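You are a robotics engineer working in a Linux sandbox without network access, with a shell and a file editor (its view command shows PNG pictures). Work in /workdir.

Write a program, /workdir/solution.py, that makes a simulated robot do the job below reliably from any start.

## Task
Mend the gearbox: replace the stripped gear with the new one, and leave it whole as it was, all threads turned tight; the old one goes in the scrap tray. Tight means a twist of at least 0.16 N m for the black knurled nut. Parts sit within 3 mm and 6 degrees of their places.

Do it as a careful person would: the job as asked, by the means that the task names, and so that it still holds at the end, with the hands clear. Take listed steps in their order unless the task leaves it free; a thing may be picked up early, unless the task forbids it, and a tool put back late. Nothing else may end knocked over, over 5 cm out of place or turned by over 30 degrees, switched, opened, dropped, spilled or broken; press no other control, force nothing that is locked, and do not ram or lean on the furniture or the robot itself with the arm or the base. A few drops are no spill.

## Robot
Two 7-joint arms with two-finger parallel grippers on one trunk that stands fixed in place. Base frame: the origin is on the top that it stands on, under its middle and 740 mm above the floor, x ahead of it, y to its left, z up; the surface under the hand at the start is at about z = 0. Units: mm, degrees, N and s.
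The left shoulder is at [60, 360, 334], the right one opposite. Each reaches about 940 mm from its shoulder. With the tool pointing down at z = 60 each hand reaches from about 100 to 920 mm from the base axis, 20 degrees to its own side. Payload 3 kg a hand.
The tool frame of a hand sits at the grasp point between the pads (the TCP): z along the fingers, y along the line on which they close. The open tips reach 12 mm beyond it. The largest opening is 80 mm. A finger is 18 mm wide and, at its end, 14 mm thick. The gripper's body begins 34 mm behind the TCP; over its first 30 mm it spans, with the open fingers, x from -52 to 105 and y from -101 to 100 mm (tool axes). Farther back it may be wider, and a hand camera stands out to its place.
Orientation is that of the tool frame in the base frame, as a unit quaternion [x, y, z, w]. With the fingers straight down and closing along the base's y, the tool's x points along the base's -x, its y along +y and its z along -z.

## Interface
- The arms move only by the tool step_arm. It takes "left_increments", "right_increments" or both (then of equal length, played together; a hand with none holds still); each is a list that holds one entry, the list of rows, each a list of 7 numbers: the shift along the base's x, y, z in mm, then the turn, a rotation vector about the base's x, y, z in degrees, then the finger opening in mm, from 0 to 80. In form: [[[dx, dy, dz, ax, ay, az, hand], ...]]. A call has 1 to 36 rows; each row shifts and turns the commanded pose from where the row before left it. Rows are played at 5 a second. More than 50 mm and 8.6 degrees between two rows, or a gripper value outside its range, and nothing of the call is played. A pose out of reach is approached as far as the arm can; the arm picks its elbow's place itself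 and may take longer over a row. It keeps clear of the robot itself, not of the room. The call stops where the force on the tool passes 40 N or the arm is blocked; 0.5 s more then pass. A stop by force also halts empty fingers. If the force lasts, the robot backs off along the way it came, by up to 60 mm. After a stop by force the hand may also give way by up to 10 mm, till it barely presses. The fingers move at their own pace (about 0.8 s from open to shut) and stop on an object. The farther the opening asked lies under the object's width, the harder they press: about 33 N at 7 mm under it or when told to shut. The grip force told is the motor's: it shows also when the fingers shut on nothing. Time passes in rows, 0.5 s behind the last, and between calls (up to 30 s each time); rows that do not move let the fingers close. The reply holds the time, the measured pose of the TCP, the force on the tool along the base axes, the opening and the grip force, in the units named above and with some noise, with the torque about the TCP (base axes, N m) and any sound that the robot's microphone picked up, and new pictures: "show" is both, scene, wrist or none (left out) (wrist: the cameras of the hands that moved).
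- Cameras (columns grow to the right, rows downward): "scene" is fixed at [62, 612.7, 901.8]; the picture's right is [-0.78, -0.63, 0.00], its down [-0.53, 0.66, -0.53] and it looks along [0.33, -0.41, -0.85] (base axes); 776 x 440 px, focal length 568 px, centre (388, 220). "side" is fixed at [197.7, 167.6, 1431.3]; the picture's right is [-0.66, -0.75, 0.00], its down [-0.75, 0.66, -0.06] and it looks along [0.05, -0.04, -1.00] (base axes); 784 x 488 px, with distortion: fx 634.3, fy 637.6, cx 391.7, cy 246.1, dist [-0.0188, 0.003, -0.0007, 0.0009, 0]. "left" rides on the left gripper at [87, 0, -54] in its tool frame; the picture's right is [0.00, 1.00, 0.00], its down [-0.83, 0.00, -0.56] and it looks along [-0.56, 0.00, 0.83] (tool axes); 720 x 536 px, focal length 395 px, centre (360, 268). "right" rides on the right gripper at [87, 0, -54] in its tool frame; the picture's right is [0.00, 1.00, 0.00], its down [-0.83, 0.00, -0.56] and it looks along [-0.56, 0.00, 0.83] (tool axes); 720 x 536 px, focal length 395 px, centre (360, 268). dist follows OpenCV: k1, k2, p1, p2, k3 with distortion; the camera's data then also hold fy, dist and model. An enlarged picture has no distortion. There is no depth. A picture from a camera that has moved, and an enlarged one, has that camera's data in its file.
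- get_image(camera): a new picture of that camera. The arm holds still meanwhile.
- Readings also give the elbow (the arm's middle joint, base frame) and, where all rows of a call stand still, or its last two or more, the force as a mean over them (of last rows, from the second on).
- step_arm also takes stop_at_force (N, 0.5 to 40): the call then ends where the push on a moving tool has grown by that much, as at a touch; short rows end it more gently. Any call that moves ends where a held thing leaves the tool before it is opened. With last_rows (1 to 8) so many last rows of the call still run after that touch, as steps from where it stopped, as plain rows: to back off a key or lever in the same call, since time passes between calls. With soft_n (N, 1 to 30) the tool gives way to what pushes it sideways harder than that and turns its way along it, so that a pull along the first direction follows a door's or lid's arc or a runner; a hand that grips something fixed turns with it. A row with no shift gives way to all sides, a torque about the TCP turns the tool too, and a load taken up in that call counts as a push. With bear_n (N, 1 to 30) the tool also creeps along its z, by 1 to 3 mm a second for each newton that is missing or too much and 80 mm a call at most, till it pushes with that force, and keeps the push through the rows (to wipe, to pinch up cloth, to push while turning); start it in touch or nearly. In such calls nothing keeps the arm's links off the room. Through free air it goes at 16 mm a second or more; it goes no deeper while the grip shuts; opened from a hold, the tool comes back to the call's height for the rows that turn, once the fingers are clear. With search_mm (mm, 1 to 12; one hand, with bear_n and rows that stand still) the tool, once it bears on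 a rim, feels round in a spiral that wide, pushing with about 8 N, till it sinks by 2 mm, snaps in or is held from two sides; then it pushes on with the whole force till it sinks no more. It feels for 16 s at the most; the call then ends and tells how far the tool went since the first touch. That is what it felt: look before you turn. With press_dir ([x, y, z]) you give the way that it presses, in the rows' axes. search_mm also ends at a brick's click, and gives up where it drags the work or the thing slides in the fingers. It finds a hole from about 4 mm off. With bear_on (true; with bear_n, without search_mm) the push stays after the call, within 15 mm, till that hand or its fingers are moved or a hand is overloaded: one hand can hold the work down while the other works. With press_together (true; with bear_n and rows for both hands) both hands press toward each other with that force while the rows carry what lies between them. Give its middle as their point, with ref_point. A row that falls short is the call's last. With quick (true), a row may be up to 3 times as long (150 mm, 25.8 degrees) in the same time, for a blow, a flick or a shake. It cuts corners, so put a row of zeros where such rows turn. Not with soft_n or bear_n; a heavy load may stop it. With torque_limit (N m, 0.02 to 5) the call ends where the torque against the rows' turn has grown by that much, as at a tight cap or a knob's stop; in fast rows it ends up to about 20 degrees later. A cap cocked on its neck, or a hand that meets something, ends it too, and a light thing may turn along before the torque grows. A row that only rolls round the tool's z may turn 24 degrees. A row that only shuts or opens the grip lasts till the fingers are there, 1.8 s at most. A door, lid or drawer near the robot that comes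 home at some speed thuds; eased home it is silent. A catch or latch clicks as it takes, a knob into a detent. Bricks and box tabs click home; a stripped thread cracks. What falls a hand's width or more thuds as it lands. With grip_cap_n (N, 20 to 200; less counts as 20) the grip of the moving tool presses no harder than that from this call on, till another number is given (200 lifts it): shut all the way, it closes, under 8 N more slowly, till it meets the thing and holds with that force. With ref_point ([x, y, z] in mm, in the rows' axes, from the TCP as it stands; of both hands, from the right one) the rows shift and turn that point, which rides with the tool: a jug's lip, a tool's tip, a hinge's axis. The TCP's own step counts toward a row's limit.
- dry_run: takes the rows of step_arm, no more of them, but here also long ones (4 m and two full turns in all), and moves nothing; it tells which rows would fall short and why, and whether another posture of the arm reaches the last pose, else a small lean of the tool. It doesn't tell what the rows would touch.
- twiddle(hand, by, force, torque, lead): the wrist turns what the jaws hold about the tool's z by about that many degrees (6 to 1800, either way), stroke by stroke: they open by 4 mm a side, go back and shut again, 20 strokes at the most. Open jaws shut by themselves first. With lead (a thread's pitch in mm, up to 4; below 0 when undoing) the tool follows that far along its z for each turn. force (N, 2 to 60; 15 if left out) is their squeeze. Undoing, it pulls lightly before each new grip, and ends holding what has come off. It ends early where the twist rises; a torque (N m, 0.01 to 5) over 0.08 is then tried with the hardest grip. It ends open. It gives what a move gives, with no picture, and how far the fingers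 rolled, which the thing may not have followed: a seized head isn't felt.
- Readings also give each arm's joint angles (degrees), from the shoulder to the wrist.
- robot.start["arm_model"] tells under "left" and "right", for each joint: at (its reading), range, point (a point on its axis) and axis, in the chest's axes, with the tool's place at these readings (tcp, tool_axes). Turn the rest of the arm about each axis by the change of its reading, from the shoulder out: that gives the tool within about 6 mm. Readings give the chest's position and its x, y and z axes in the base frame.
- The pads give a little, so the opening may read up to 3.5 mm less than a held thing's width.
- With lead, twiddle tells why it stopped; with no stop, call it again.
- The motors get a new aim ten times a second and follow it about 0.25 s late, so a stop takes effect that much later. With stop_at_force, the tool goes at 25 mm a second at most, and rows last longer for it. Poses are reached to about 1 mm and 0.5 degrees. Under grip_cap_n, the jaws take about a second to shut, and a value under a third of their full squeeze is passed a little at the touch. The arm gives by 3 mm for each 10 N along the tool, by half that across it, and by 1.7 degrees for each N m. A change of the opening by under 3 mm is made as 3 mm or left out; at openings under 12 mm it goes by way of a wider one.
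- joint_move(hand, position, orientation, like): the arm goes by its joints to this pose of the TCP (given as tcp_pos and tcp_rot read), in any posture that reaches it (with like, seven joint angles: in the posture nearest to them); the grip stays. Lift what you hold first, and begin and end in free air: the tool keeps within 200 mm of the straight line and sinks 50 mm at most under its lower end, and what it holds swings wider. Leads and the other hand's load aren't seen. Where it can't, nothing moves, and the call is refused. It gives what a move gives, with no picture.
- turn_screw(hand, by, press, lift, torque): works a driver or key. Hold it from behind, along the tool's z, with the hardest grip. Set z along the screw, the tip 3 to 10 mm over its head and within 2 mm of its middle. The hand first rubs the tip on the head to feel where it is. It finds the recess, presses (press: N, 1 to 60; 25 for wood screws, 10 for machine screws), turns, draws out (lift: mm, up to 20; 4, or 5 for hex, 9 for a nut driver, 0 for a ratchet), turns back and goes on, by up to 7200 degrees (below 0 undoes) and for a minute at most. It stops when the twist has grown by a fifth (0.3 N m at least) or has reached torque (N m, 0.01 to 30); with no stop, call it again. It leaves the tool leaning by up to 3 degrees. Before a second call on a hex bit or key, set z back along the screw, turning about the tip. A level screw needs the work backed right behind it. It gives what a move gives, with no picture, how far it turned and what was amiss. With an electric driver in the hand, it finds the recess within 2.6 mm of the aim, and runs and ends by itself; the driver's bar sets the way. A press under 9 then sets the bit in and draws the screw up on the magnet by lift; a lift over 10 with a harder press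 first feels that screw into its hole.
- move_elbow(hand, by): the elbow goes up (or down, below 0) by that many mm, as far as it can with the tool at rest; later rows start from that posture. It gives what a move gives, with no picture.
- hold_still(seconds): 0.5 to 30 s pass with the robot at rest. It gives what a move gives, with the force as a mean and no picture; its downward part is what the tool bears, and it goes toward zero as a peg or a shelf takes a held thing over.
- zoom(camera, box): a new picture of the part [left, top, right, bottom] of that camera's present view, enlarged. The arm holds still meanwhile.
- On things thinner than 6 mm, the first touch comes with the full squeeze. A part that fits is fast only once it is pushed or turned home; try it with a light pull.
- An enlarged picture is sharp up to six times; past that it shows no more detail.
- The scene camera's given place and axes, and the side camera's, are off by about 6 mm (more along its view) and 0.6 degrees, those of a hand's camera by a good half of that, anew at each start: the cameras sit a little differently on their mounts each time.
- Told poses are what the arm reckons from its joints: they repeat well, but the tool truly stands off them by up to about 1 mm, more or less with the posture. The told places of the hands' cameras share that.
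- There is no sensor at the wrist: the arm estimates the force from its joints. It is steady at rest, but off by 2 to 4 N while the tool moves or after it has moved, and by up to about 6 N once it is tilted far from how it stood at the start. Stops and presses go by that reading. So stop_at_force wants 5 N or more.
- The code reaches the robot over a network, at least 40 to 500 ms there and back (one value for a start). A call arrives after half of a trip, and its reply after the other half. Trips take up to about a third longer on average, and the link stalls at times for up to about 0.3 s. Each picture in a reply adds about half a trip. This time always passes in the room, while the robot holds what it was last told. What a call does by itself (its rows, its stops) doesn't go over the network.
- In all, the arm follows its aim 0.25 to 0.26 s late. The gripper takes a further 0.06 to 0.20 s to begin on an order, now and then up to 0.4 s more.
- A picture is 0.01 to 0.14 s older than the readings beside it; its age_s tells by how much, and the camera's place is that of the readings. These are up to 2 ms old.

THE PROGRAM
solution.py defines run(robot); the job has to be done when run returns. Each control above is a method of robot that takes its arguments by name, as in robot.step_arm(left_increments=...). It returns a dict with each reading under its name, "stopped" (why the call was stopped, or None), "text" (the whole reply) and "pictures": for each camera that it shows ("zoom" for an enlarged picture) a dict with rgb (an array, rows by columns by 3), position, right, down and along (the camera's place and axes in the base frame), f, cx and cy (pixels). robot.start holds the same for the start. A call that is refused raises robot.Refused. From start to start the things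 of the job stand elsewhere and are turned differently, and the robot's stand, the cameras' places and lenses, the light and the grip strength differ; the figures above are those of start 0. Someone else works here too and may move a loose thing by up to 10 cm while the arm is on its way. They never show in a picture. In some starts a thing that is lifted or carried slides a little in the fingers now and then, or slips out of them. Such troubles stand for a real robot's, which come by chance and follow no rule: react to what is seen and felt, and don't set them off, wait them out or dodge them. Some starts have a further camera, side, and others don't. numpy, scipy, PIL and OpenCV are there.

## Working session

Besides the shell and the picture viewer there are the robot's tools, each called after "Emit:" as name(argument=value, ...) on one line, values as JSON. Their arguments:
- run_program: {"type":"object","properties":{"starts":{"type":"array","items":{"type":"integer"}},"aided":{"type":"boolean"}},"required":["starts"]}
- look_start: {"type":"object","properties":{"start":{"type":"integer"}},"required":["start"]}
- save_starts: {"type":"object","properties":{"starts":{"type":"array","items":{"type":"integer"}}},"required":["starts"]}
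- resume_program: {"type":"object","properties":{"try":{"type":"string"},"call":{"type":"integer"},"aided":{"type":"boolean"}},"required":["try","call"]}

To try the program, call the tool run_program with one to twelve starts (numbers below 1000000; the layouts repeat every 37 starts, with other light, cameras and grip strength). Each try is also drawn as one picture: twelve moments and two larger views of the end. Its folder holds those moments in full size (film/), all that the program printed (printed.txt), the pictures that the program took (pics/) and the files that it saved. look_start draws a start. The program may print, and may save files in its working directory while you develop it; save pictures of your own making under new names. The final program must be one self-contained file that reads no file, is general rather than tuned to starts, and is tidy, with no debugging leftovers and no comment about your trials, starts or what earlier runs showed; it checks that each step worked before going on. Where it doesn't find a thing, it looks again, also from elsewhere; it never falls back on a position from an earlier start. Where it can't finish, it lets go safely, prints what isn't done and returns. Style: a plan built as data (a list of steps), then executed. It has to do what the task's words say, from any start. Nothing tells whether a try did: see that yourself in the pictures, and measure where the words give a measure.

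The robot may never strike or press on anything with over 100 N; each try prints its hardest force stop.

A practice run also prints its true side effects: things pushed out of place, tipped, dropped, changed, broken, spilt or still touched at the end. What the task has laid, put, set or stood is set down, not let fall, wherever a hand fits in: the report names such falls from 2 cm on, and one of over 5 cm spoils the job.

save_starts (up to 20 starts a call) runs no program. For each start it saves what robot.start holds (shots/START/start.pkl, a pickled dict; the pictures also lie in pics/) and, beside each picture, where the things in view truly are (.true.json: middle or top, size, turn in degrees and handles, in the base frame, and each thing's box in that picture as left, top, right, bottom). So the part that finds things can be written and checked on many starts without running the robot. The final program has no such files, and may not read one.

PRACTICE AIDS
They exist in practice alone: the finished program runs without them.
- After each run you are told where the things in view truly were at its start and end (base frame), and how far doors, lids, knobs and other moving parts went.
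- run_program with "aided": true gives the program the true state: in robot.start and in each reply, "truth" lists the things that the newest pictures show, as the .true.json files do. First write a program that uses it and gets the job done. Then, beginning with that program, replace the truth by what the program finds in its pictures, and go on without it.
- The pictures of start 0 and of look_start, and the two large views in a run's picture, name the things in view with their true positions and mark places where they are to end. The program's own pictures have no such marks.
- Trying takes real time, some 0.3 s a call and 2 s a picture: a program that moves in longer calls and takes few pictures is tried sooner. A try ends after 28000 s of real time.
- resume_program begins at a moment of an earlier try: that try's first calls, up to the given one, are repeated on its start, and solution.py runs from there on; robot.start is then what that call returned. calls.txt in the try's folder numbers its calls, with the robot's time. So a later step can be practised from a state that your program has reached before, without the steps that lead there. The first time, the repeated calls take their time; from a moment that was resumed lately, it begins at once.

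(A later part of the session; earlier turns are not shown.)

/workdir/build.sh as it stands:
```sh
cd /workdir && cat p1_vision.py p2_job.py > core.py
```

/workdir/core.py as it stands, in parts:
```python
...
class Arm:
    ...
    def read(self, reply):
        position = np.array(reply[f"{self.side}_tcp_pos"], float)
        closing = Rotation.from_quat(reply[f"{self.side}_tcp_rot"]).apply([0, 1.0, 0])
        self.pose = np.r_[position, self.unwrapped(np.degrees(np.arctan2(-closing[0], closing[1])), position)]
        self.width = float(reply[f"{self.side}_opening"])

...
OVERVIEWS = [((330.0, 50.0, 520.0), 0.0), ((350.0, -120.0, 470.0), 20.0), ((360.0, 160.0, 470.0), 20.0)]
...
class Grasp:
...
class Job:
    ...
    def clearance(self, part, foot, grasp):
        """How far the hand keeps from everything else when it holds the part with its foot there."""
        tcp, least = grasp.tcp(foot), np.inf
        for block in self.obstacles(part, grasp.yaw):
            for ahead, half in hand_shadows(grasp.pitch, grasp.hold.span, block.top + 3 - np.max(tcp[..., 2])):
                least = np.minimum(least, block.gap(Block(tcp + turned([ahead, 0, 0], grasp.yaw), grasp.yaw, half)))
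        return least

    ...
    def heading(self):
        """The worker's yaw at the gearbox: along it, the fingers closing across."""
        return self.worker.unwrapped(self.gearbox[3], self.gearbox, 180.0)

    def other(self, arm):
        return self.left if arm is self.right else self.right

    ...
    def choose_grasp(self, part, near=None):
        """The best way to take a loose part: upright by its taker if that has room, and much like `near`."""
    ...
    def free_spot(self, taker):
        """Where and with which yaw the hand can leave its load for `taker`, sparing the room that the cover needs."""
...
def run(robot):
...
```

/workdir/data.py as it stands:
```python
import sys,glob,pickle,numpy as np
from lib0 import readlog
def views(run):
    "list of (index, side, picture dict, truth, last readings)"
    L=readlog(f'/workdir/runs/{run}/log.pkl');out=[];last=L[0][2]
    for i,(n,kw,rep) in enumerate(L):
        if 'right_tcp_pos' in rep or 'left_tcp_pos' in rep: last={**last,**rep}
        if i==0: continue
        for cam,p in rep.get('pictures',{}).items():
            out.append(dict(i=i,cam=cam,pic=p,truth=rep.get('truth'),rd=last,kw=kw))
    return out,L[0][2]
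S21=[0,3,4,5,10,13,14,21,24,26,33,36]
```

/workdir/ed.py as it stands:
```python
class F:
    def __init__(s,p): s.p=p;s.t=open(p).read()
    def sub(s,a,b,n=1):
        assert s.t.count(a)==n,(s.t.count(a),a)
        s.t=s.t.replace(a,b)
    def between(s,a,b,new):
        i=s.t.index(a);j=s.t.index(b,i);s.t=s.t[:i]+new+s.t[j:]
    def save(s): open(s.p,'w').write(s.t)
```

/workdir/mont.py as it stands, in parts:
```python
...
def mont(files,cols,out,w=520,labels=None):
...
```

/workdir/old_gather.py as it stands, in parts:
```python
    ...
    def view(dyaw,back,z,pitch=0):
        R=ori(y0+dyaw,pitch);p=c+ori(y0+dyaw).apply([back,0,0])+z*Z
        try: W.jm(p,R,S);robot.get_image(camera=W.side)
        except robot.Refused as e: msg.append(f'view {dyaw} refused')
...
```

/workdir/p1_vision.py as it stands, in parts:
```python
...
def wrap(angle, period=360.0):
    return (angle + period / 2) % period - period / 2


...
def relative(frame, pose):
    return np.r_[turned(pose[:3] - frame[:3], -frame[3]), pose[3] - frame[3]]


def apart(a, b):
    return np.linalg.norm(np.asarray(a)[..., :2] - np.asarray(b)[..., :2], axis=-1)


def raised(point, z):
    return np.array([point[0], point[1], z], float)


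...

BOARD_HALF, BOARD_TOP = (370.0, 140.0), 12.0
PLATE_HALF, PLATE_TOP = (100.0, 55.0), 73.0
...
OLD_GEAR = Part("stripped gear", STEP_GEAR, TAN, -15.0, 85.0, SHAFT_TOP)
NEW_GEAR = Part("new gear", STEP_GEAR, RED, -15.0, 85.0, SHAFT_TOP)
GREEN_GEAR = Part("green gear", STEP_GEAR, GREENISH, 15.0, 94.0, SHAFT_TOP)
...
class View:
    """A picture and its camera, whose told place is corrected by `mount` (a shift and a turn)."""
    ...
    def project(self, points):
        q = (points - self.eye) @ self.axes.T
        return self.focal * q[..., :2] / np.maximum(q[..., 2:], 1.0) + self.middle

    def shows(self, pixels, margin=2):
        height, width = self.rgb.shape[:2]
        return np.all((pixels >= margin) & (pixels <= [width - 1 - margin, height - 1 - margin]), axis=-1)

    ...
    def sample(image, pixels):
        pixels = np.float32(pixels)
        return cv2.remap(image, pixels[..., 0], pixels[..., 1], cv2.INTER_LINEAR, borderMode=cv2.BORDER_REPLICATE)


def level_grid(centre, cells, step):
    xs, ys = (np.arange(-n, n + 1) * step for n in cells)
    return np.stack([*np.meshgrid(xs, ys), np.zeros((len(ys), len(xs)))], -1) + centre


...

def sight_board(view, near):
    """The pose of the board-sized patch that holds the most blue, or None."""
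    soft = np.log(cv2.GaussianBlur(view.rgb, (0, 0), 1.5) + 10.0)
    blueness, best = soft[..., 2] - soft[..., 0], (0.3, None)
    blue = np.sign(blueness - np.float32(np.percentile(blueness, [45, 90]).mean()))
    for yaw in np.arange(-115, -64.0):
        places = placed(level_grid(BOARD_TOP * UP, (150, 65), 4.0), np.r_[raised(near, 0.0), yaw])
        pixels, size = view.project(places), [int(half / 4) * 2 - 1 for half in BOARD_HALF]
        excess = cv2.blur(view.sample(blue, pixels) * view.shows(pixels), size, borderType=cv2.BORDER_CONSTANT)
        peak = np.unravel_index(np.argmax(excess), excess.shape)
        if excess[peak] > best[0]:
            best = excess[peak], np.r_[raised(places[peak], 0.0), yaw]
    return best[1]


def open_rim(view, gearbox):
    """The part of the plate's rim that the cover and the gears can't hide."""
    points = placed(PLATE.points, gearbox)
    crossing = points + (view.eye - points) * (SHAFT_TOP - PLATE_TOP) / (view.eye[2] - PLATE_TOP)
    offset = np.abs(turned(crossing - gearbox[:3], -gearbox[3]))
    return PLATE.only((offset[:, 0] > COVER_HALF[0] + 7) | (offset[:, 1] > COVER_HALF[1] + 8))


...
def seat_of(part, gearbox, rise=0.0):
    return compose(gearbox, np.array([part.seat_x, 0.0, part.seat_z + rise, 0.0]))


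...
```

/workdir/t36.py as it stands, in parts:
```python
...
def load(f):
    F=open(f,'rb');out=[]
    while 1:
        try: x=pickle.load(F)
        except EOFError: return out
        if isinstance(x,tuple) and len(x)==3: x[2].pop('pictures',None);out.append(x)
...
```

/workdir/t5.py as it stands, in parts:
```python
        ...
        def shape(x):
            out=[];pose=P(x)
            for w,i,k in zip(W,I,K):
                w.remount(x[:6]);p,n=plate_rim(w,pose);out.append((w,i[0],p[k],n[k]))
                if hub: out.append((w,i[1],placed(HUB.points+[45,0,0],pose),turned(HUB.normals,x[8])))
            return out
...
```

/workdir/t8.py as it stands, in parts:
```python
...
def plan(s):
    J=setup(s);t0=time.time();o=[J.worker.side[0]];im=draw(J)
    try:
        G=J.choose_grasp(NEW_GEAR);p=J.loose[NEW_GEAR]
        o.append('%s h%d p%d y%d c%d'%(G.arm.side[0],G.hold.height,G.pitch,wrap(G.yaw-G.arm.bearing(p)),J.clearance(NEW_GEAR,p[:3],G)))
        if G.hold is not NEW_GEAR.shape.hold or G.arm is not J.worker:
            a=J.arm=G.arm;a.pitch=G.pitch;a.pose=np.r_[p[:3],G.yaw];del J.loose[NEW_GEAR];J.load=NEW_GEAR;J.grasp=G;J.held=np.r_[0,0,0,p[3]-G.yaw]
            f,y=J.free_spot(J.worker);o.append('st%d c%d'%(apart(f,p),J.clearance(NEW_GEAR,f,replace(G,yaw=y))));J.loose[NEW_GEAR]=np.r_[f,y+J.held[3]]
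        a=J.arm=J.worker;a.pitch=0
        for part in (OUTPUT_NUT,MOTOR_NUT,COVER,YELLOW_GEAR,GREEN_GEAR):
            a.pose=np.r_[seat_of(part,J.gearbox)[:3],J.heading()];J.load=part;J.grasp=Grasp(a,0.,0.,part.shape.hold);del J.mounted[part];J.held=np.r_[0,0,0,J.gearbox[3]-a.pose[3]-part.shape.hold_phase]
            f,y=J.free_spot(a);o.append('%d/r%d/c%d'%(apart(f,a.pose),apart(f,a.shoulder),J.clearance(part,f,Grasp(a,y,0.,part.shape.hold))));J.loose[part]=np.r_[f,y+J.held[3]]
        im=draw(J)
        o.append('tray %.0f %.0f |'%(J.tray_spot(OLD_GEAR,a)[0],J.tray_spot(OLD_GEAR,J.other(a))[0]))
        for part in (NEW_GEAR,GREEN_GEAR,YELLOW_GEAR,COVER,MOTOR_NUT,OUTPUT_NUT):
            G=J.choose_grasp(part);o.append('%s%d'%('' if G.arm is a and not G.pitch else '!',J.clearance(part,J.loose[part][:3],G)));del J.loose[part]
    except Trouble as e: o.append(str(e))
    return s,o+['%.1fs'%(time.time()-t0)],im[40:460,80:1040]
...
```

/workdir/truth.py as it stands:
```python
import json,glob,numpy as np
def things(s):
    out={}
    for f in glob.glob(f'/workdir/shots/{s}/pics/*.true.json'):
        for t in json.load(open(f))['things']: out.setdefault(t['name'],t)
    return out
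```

View /workdir/v/m.png

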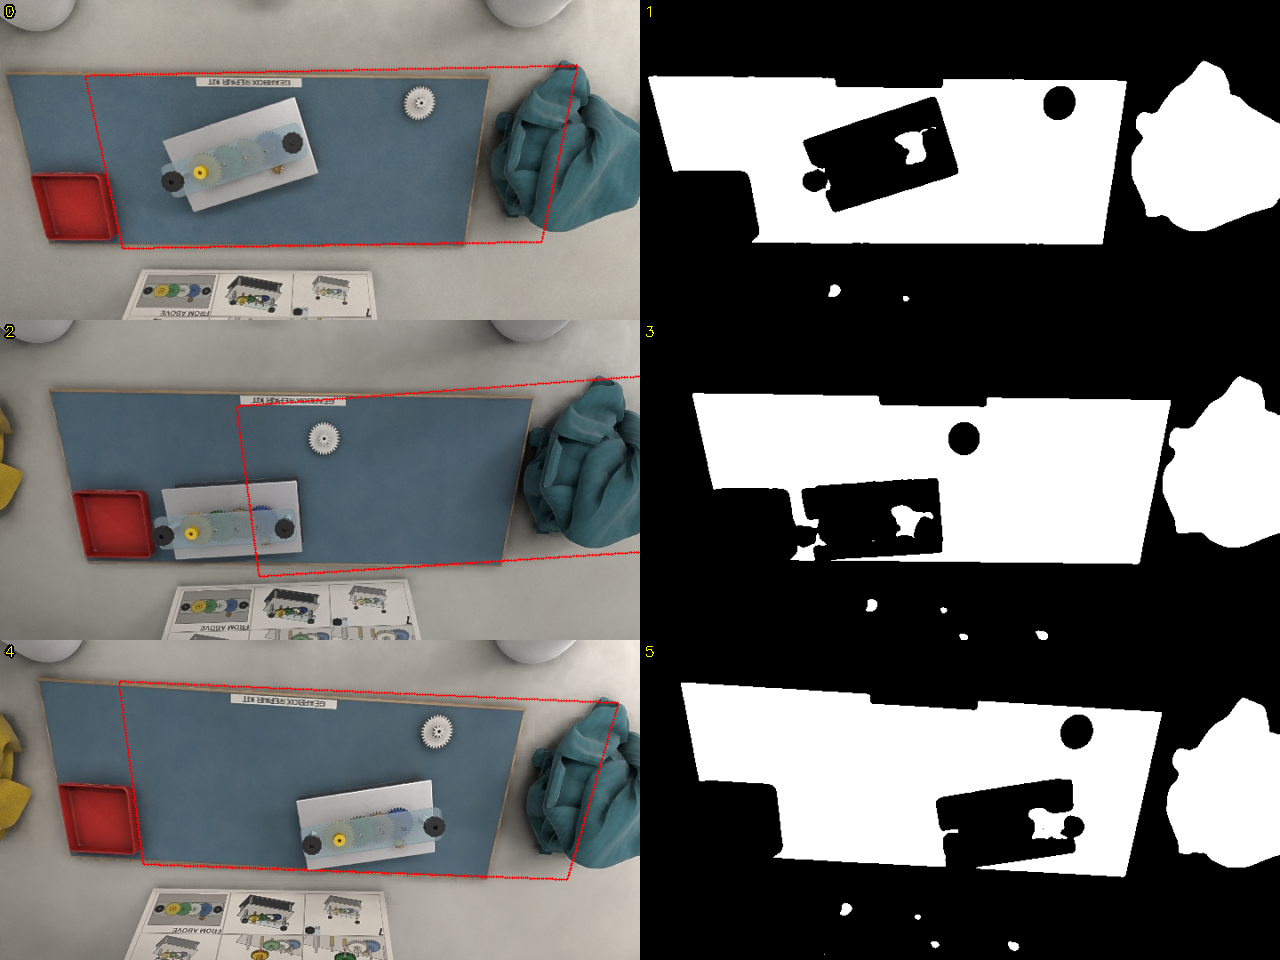

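```bash
cd /workdir && cat > e62.py <<'E'
from ed import F
f=F('p1_vision.py')
f.between('def sight_board(view, near):','def open_rim','''def sight_board(view, near):
    """The pose of the rectangle round the blue mat, or None if that hasn't the board's size."""
    places = level_grid(raised(near, BOARD_TOP), (100, 200), 3.0)
    pixels = view.project(places)
    soft = np.log(view.sample(cv2.GaussianBlur(view.rgb, (0, 0), 2.0), pixels) + 10.0)
    blueness, shown = soft[..., 2] - soft[..., 1], view.shows(pixels)
    blue = shown & (blueness > np.percentile(blueness[shown], [40, 88]) @ [0.4, 0.6])
    _, labels, stats, _ = cv2.connectedComponentsWithStats(cv2.erode(np.uint8(blue), np.ones((3, 3))))
    mat = blue & (labels > 0) & (stats[labels, cv2.CC_STAT_AREA] > 1200)
    if not mat.any():
        return None
    middle, size, yaw = cv2.minAreaRect(np.float32(places[mat][:, :2]))
    if np.abs(np.sort(size)[::-1] / 2 + MAT_MARGIN - BOARD_HALF).max() > 20:
        return None
    return np.r_[middle, 0.0, wrap(yaw + 90 * (size[0] < size[1]) + 90, 180.0) - 90]


''')
f.sub('BOARD_HALF, BOARD_TOP = (370.0, 140.0), 12.0','BOARD_HALF, BOARD_TOP, MAT_MARGIN = (370.0, 140.0), 12.0, 9.0')
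f.save()
E
python3 e62.py && sh build.sh && cat > t54.py <<'E'
from data import *
import core,time,os
from core import *
from truth import things
from multiprocessing import Pool
from mont import mont
np.set_printoptions(precision=0,suppress=True,linewidth=200)
def first(run):
    f=open(f'runs/{run}/log.pkl','rb');st=pickle.load(f)[2]
    for i in range(8):
        try: n,kw,rep=pickle.load(f)
        except Exception: break
        p=rep.get('pictures',{}).get('right')
        if p is not None and p['position'][2]>500: return p
def one(run):
    p=first(run)
    if p is None: return
    sz=[];real=cv2.minAreaRect;cc=cv2.connectedComponentsWithStats;M=[]
    def spy(a): o=real(a);sz.append(np.sort(o[1]));return o
    def spy2(a): o=cc(a);M.append((a,np.sort(o[2][1:,4])[::-1][:3]));return o
    cv2.minAreaRect=spy;cv2.connectedComponentsWithStats=spy2
    b=sight_board(View(p,np.zeros(6)),OVERVIEWS[0][0]);cv2.minAreaRect=real;cv2.connectedComponentsWithStats=cc
    T=things(int(run.split('start')[1])%37);tr=T.get('scrap tray') or T.get('scrap');c=np.r_[(tr.get('centre') or tr['top'])[:2],0,tr['yaw']]
    return run,b is not None and relative(b,c),sz,M[0][1],M[0][0]
runs=sorted(r for r in os.listdir('runs') if os.path.exists(f'runs/{r}/log.pkl') and r>='024')
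with Pool(2) as P: O=[o for o in P.map(one,runs) if o]
R=np.array([o[1] for o in O if o[1] is not False]);print(len(O),len(R),R.min(0),R.max(0),R.std(0))
S=np.array([o[2][0] for o in O]);print(S.min(0),S.max(0),S.mean(0))
for o in sorted(O,key=lambda o:-o[3][1] if len(o[3])>1 else 0)[:8]: print(*o[:4])
mont([cv2.cvtColor(o[4].T*255,cv2.COLOR_GRAY2BGR) for o in O[-24:]],4,'v/m.png',330)
E
python3 t54.py
```

```text
90 36 [286.  54.   0.  -1.] [301.  74.   0.   1.] [3. 4. 0. 0.]
[254. 704.] [284. 997.] [265. 850.]
027_start63 False [array([274., 989.])] [15043  3689   121]
031_start105 False [array([272., 971.])] [14797  3623   120]
038_start137 False [array([274., 995.])] [14901  3453   120]
031_start100 False [array([275., 990.])] [15080  3282   130]
035_start119 False [array([279., 934.])] [14761  3252   152]
038_start142 False [array([272., 978.])] [14986  3235   135]
026_start45 False [array([282., 934.])] [14916  3170   145]
024_start17 False [array([272., 956.])] [14663  3094   123]
```

View /workdir/v/m.png

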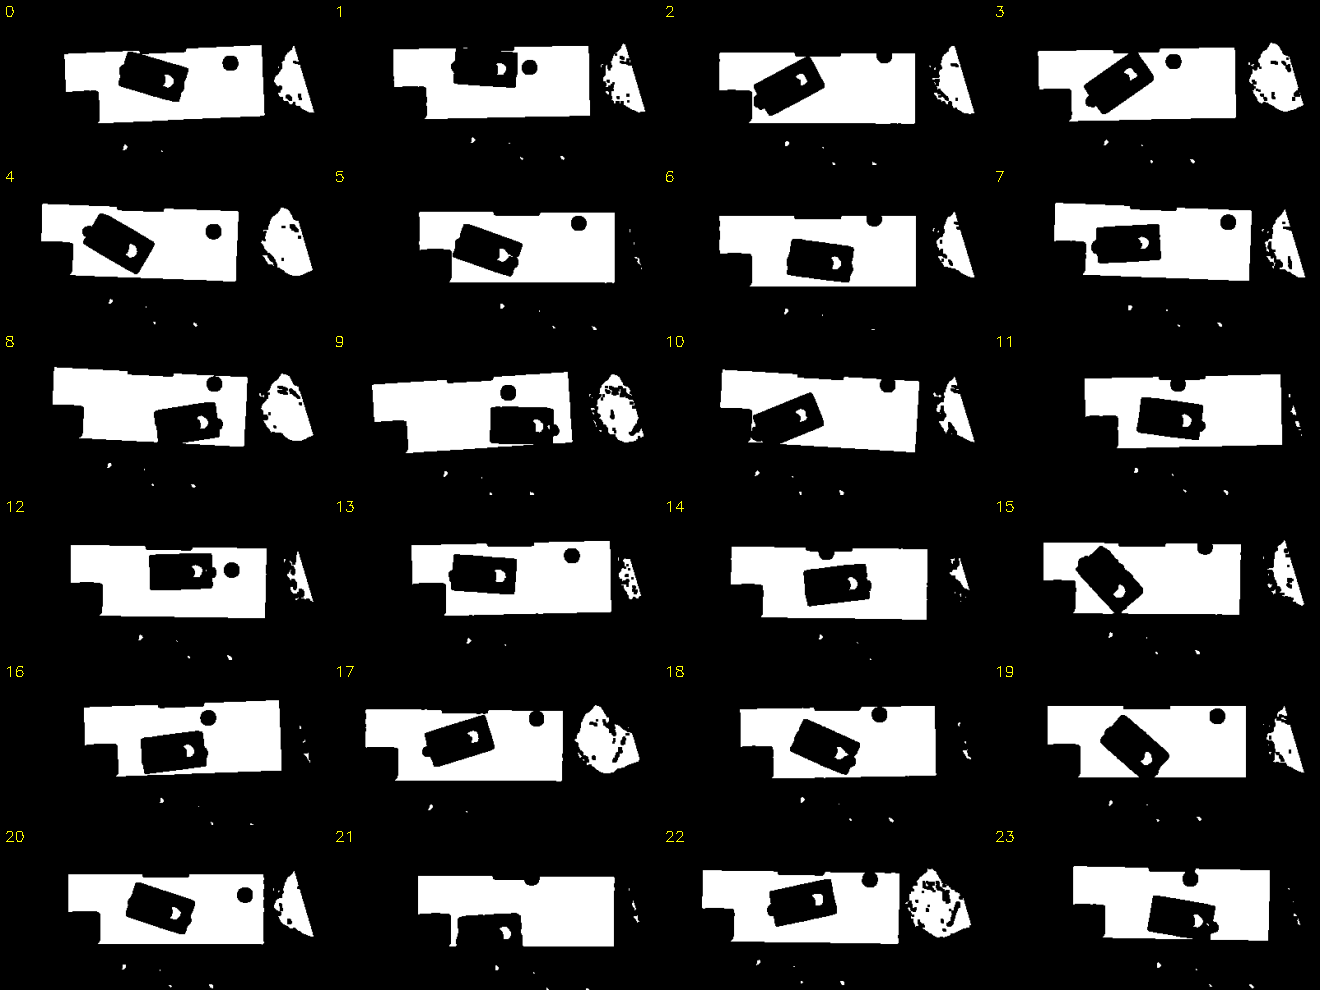

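```bash
cd /workdir && cat > e63.py <<'E'
from ed import F
f=F('p1_vision.py')
f.between('def sight_board(view, near):','def open_rim','''def sight_board(view, near):
    """The pose of the board-sized rectangle round the largest blue patch, which the gearbox may cut in two, or None."""
    places = level_grid(raised(near, BOARD_TOP), (100, 200), 3.0)
    pixels = view.project(places)
    soft = np.log(view.sample(cv2.GaussianBlur(view.rgb, (0, 0), 1.5), pixels) + 10.0)
    blueness, shown = soft[..., 2] - soft[..., 0], view.shows(pixels)
    blue = shown & (blueness > np.percentile(blueness[shown], [40, 88]).mean())
    _, labels, stats, _ = cv2.connectedComponentsWithStats(cv2.erode(np.uint8(blue), np.ones((3, 3))))
    patches = 1 + np.argsort(-stats[1:, cv2.CC_STAT_AREA])[:3]
    for patch in patches:
        middle, size, yaw = cv2.minAreaRect(np.float32(places[np.isin(labels, [patches[0], patch])][:, :2]))
        if np.abs(np.sort(size)[::-1] / 2 + MAT_MARGIN - BOARD_HALF).max() < 20:
            return np.r_[middle, 0.0, wrap(yaw + 90 * (size[0] > size[1]), 180.0) - 90]
    return None


''')
f.save()
E
python3 e63.py && sh build.sh && python3 t54.py && python3 t53.py > /tmp/o53.txt; grep -c FAIL /tmp/o53.txt; awk '{print $(NF-2)}' /tmp/o53.txt | sort -n | sed -n '1,3p' | tr '\n' ' '; awk '{print $(NF-1)}' /tmp/o53.txt | sort -n | sed -n '1,3p' | tr '\n' ' '; awk '{print $NF}' /tmp/o53.txt | sort -n | sed -n '1,3p' | tr '\n' ' '; tail -12 /tmp/o53.txt
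```

```text
90 90 [286.  54.   0.  -1.] [303.  74.   0.   1.] [3. 4. 0. 0.]
[255. 591.] [265. 732.] [260. 716.]
038_start137 [286.  54.   0.  -0.] [array([260., 719.])] [14988  4709   109]
038_start142 [297.  64.   0.  -0.] [array([260., 719.])] [14998  4692   135]
031_start105 [299.  64.   0.  -0.] [array([258., 715.])] [14817  4612   118]
027_start63 [298.  66.   0.  -0.] [array([262., 721.])] [15112  4611   115]
031_start100 [295.  73.   0.   0.] [array([261., 724.])] [15154  4583   127]
025_start13 [291.  65.   0.  -0.] [array([262., 723.])] [15060  3909   122]
024_start13 [292.  65.   0.  -0.] [array([262., 722.])] [15033  3908   124]
035_start119 [292.  66.   0.  -0.] [array([259., 716.])] [14802  3871   129]
0
0.67 0.68 0.70 0.72 0.76 0.79 0.77 0.77 0.77 038_start132 rel [289.  64.] yaw 0 tray [-3.  1.] box [-1. -4.] 0 gear [ 2. -5.] 0.80 0.86 0.85
038_start133 rel [293.  63.] yaw 0 tray [-3.  5.] box [-3.  3.] 0 gear [-3.  5.] 0.75 0.86 0.85
038_start134 rel [291.  64.] yaw -1 tray [-6.  7.] box [0. 1.] -2 gear [-1.  4.] 0.75 0.87 0.80
038_start135 rel [292.  64.] yaw 0 tray [-9.  7.] box [-5.  5.] 0 gear [-5.  4.] 0.75 0.85 0.82
038_start136 rel [291.  63.] yaw 0 tray [4. 5.] box [ 6. -1.] 0 gear [ 8. -0.] 0.72 0.89 0.85
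038_start137 rel [291.  65.] yaw 0 tray [10. -6.] box [ 9. -6.] 1 gear [  8. -10.] 0.83 0.80 0.85
038_start138 rel [289.  63.] yaw 0 tray [-2.  7.] box [-1.  1.] 0 gear [ 2. -3.] 0.76 0.89 0.85
038_start139 rel [294.  66.] yaw 0 tray [-4. -0.] box [-4. -2.] -1 gear [-2.  0.] 0.70 0.83 0.85
038_start140 rel [290.  64.] yaw 0 tray [3. 9.] box [2. 4.] 1 gear [1. 2.] 0.73 0.87 0.85
038_start141 rel [292.  62.] yaw 0 tray [-5.  1.] box [-4. -2.] 1 gear [ 0. -1.] 0.68 0.89 0.78
038_start142 rel [291.  64.] yaw 0 tray [0. 6.] box [-0.  3.] 0 gear [ 0. -0.] 0.82 0.82 0.84
038_start143 rel [291.  64.] yaw 0 tray [-4.  0.] box [-4. -3.] 0 gear [-4. -4.] 0.83 0.88 0.86
```

```bash
cd /workdir && sed -i 's/12.0, 9.0$/12.0, 11.0/' p1_vision.py && grep -n MAT_MARGIN p1_vision.py && sh build.sh && python3 - <<'E'
t=open('t8.py').read()
t=t.replace("        for part in (NEW_GEAR,GREEN_GEAR","""        part=OLD_GEAR;a.pose=np.r_[seat_of(part,J.gearbox)[:3],J.heading()];J.load=part;J.grasp=Grasp(a,0.,0.,part.shape.hold);J.held=np.zeros(4)
        o=o[:1]+['d%d'%apart(J.tray,a.shoulder)]+o[-1:]
        try:
            f,y=J.free_spot(J.other(a));J.loose[part]=np.r_[f,y];J.taker=lambda p:J.other(a) if p is OLD_GEAR else a;G=J.choose_grasp(part);o.append('HAND %s %s c%d|'%(f[:2],G.arm is not a and G.hold is part.shape.hold,J.clearance(part,f,G)));del J.loose[part]
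        except Trouble: o.append('NOROOM')
        for part in (NEW_GEAR,GREEN_GEAR""")
open('t55.py','w').write(t)
E
python3 t55.py
```

```text
129:BOARD_HALF, BOARD_TOP, MAT_MARGIN = (370.0, 140.0), 12.0, 11.0
367:        if np.abs(np.sort(size)[::-1] / 2 + MAT_MARGIN - BOARD_HALF).max() < 20:
0 r d415 tray 9 9 | HAND [431. -50.] True c6| 7 59 20 28 28 25 4.0s
1 r d354 tray 9 9 | HAND [434. 289.] True c12| 13 17 22 26 25 25 4.0s
2 r d397 tray 9 9 | NOROOM 15 27 20 24 25 15 4.8s
3 r d322 tray 9 9 | HAND [367. 341.] True c13| 22 19 35 26 25 31 3.1s
4 r d357 tray 9 9 | HAND [456. 299.] True c19| 12 11 17 25 25 24 4.0s
5 r d355 tray 9 9 | HAND [437. 128.] True c16| 14 38 19 25 23 57 4.0s
6 r d369 tray 9 9 | HAND [228. 110.] True c20| 19 23 25 25 25 24 4.3s
7 r d401 tray 9 9 | NOROOM 55 9 24 24 24 25 4.7s
8 l d728 tray 9 9 | HAND [278. 148.] True c19| 12 25 11 59 24 26 3.1s
9 l d699 tray 9 9 | HAND [312. 192.] True c15| 16 27 18 25 24 24 3.9s
10 r d354 tray 9 9 | HAND [427. 298.] True c24| 22 17 25 25 23 30 4.7s
11 l d717 tray 9 9 | HAND [355. 302.] True c23| 19 35 24 21 21 32 3.8s
12 l d755 tray 9 9 | HAND [ 419. -204.] True c11| 36 20 25 30 26 32 3.0s
13 l d766 tray 9 9 | HAND [441. 273.] True c19| 24 14 19 24 27 27 3.7s
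14 l d622 tray 8 8 | HAND [312. 193.] True c8| 35 22 14 25 24 24 3.7s
15 r d359 tray 9 9 | HAND [232. -50.] True c8| 26 15 28 28 25 28 4.3s
16 l d687 tray 9 9 | HAND [358. 327.] True c24| 18 18 26 17 24 24 3.9s
17 r d305 tray 9 9 | HAND [433. 291.] True c21| 21 12 29 25 17 25 4.2s
18 r d354 tray 9 6 | HAND [413. -31.] True c12| 24 28 43 32 25 26 3.9s
19 l d706 tray 9 9 | HAND [216.  56.] True c11| 26 26 5 31 23 15 3.7s
20 r d397 tray 9 9 | NOROOM 9 9 19 25 25 18 3.8s
21 r d370 tray 9 9 | HAND [400. 330.] True c20| 6 19 27 25 24 27 3.1s
22 r d388 tray 9 9 | NOROOM 29 13 16 16 87 24 4.6s
23 r d378 tray 9 9 | NOROOM 24 24 19 29 25 23 4.3s
24 l d741 tray 9 9 | HAND [324. 199.] True c15| 35 30 26 33 27 27 3.7s
25 r d374 tray 9 9 | HAND [408. 326.] True c18| 21 14 18 19 22 28 3.8s
26 l d782 tray 1 9 | HAND [346. 267.] True c20| 26 22 20 24 25 27 3.7s
27 r d377 tray 9 9 | NOROOM 45 18 16 28 22 17 4.8s
28 l d715 tray 9 9 | HAND [443. 151.] True c6| 23 26 28 27 24 24 3.7s
29 r d355 tray 9 9 | HAND [ 308. -143.] True c13| 30 23 17 17 26 28 4.0s
30 r d402 tray 9 9 | HAND [443. 298.] True c32| 22 20 27 28 24 24 3.1s
31 l d770 tray 6 9 | HAND [ 431. -131.] True c14| 13 20 28 33 24 28 4.0s
32 r d363 tray 9 9 | HAND [402. 319.] True c15| 26 24 24 29 27 24 3.2s
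33 l d719 tray 9 9 | HAND [359. 331.] True c28| 26 22 14 30 26 29 3.8s
34 r d351 tray 9 9 | HAND [361. 346.] True c23| 23 19 30 36 30 27 3.1s
35 r d418 tray 9 9 | HAND [461. -23.] True c10| 24 24 18 33 24 27 4.2s
36 r d359 tray 9 9 | NOROOM 21 17 26 25 15 23 4.3s
```

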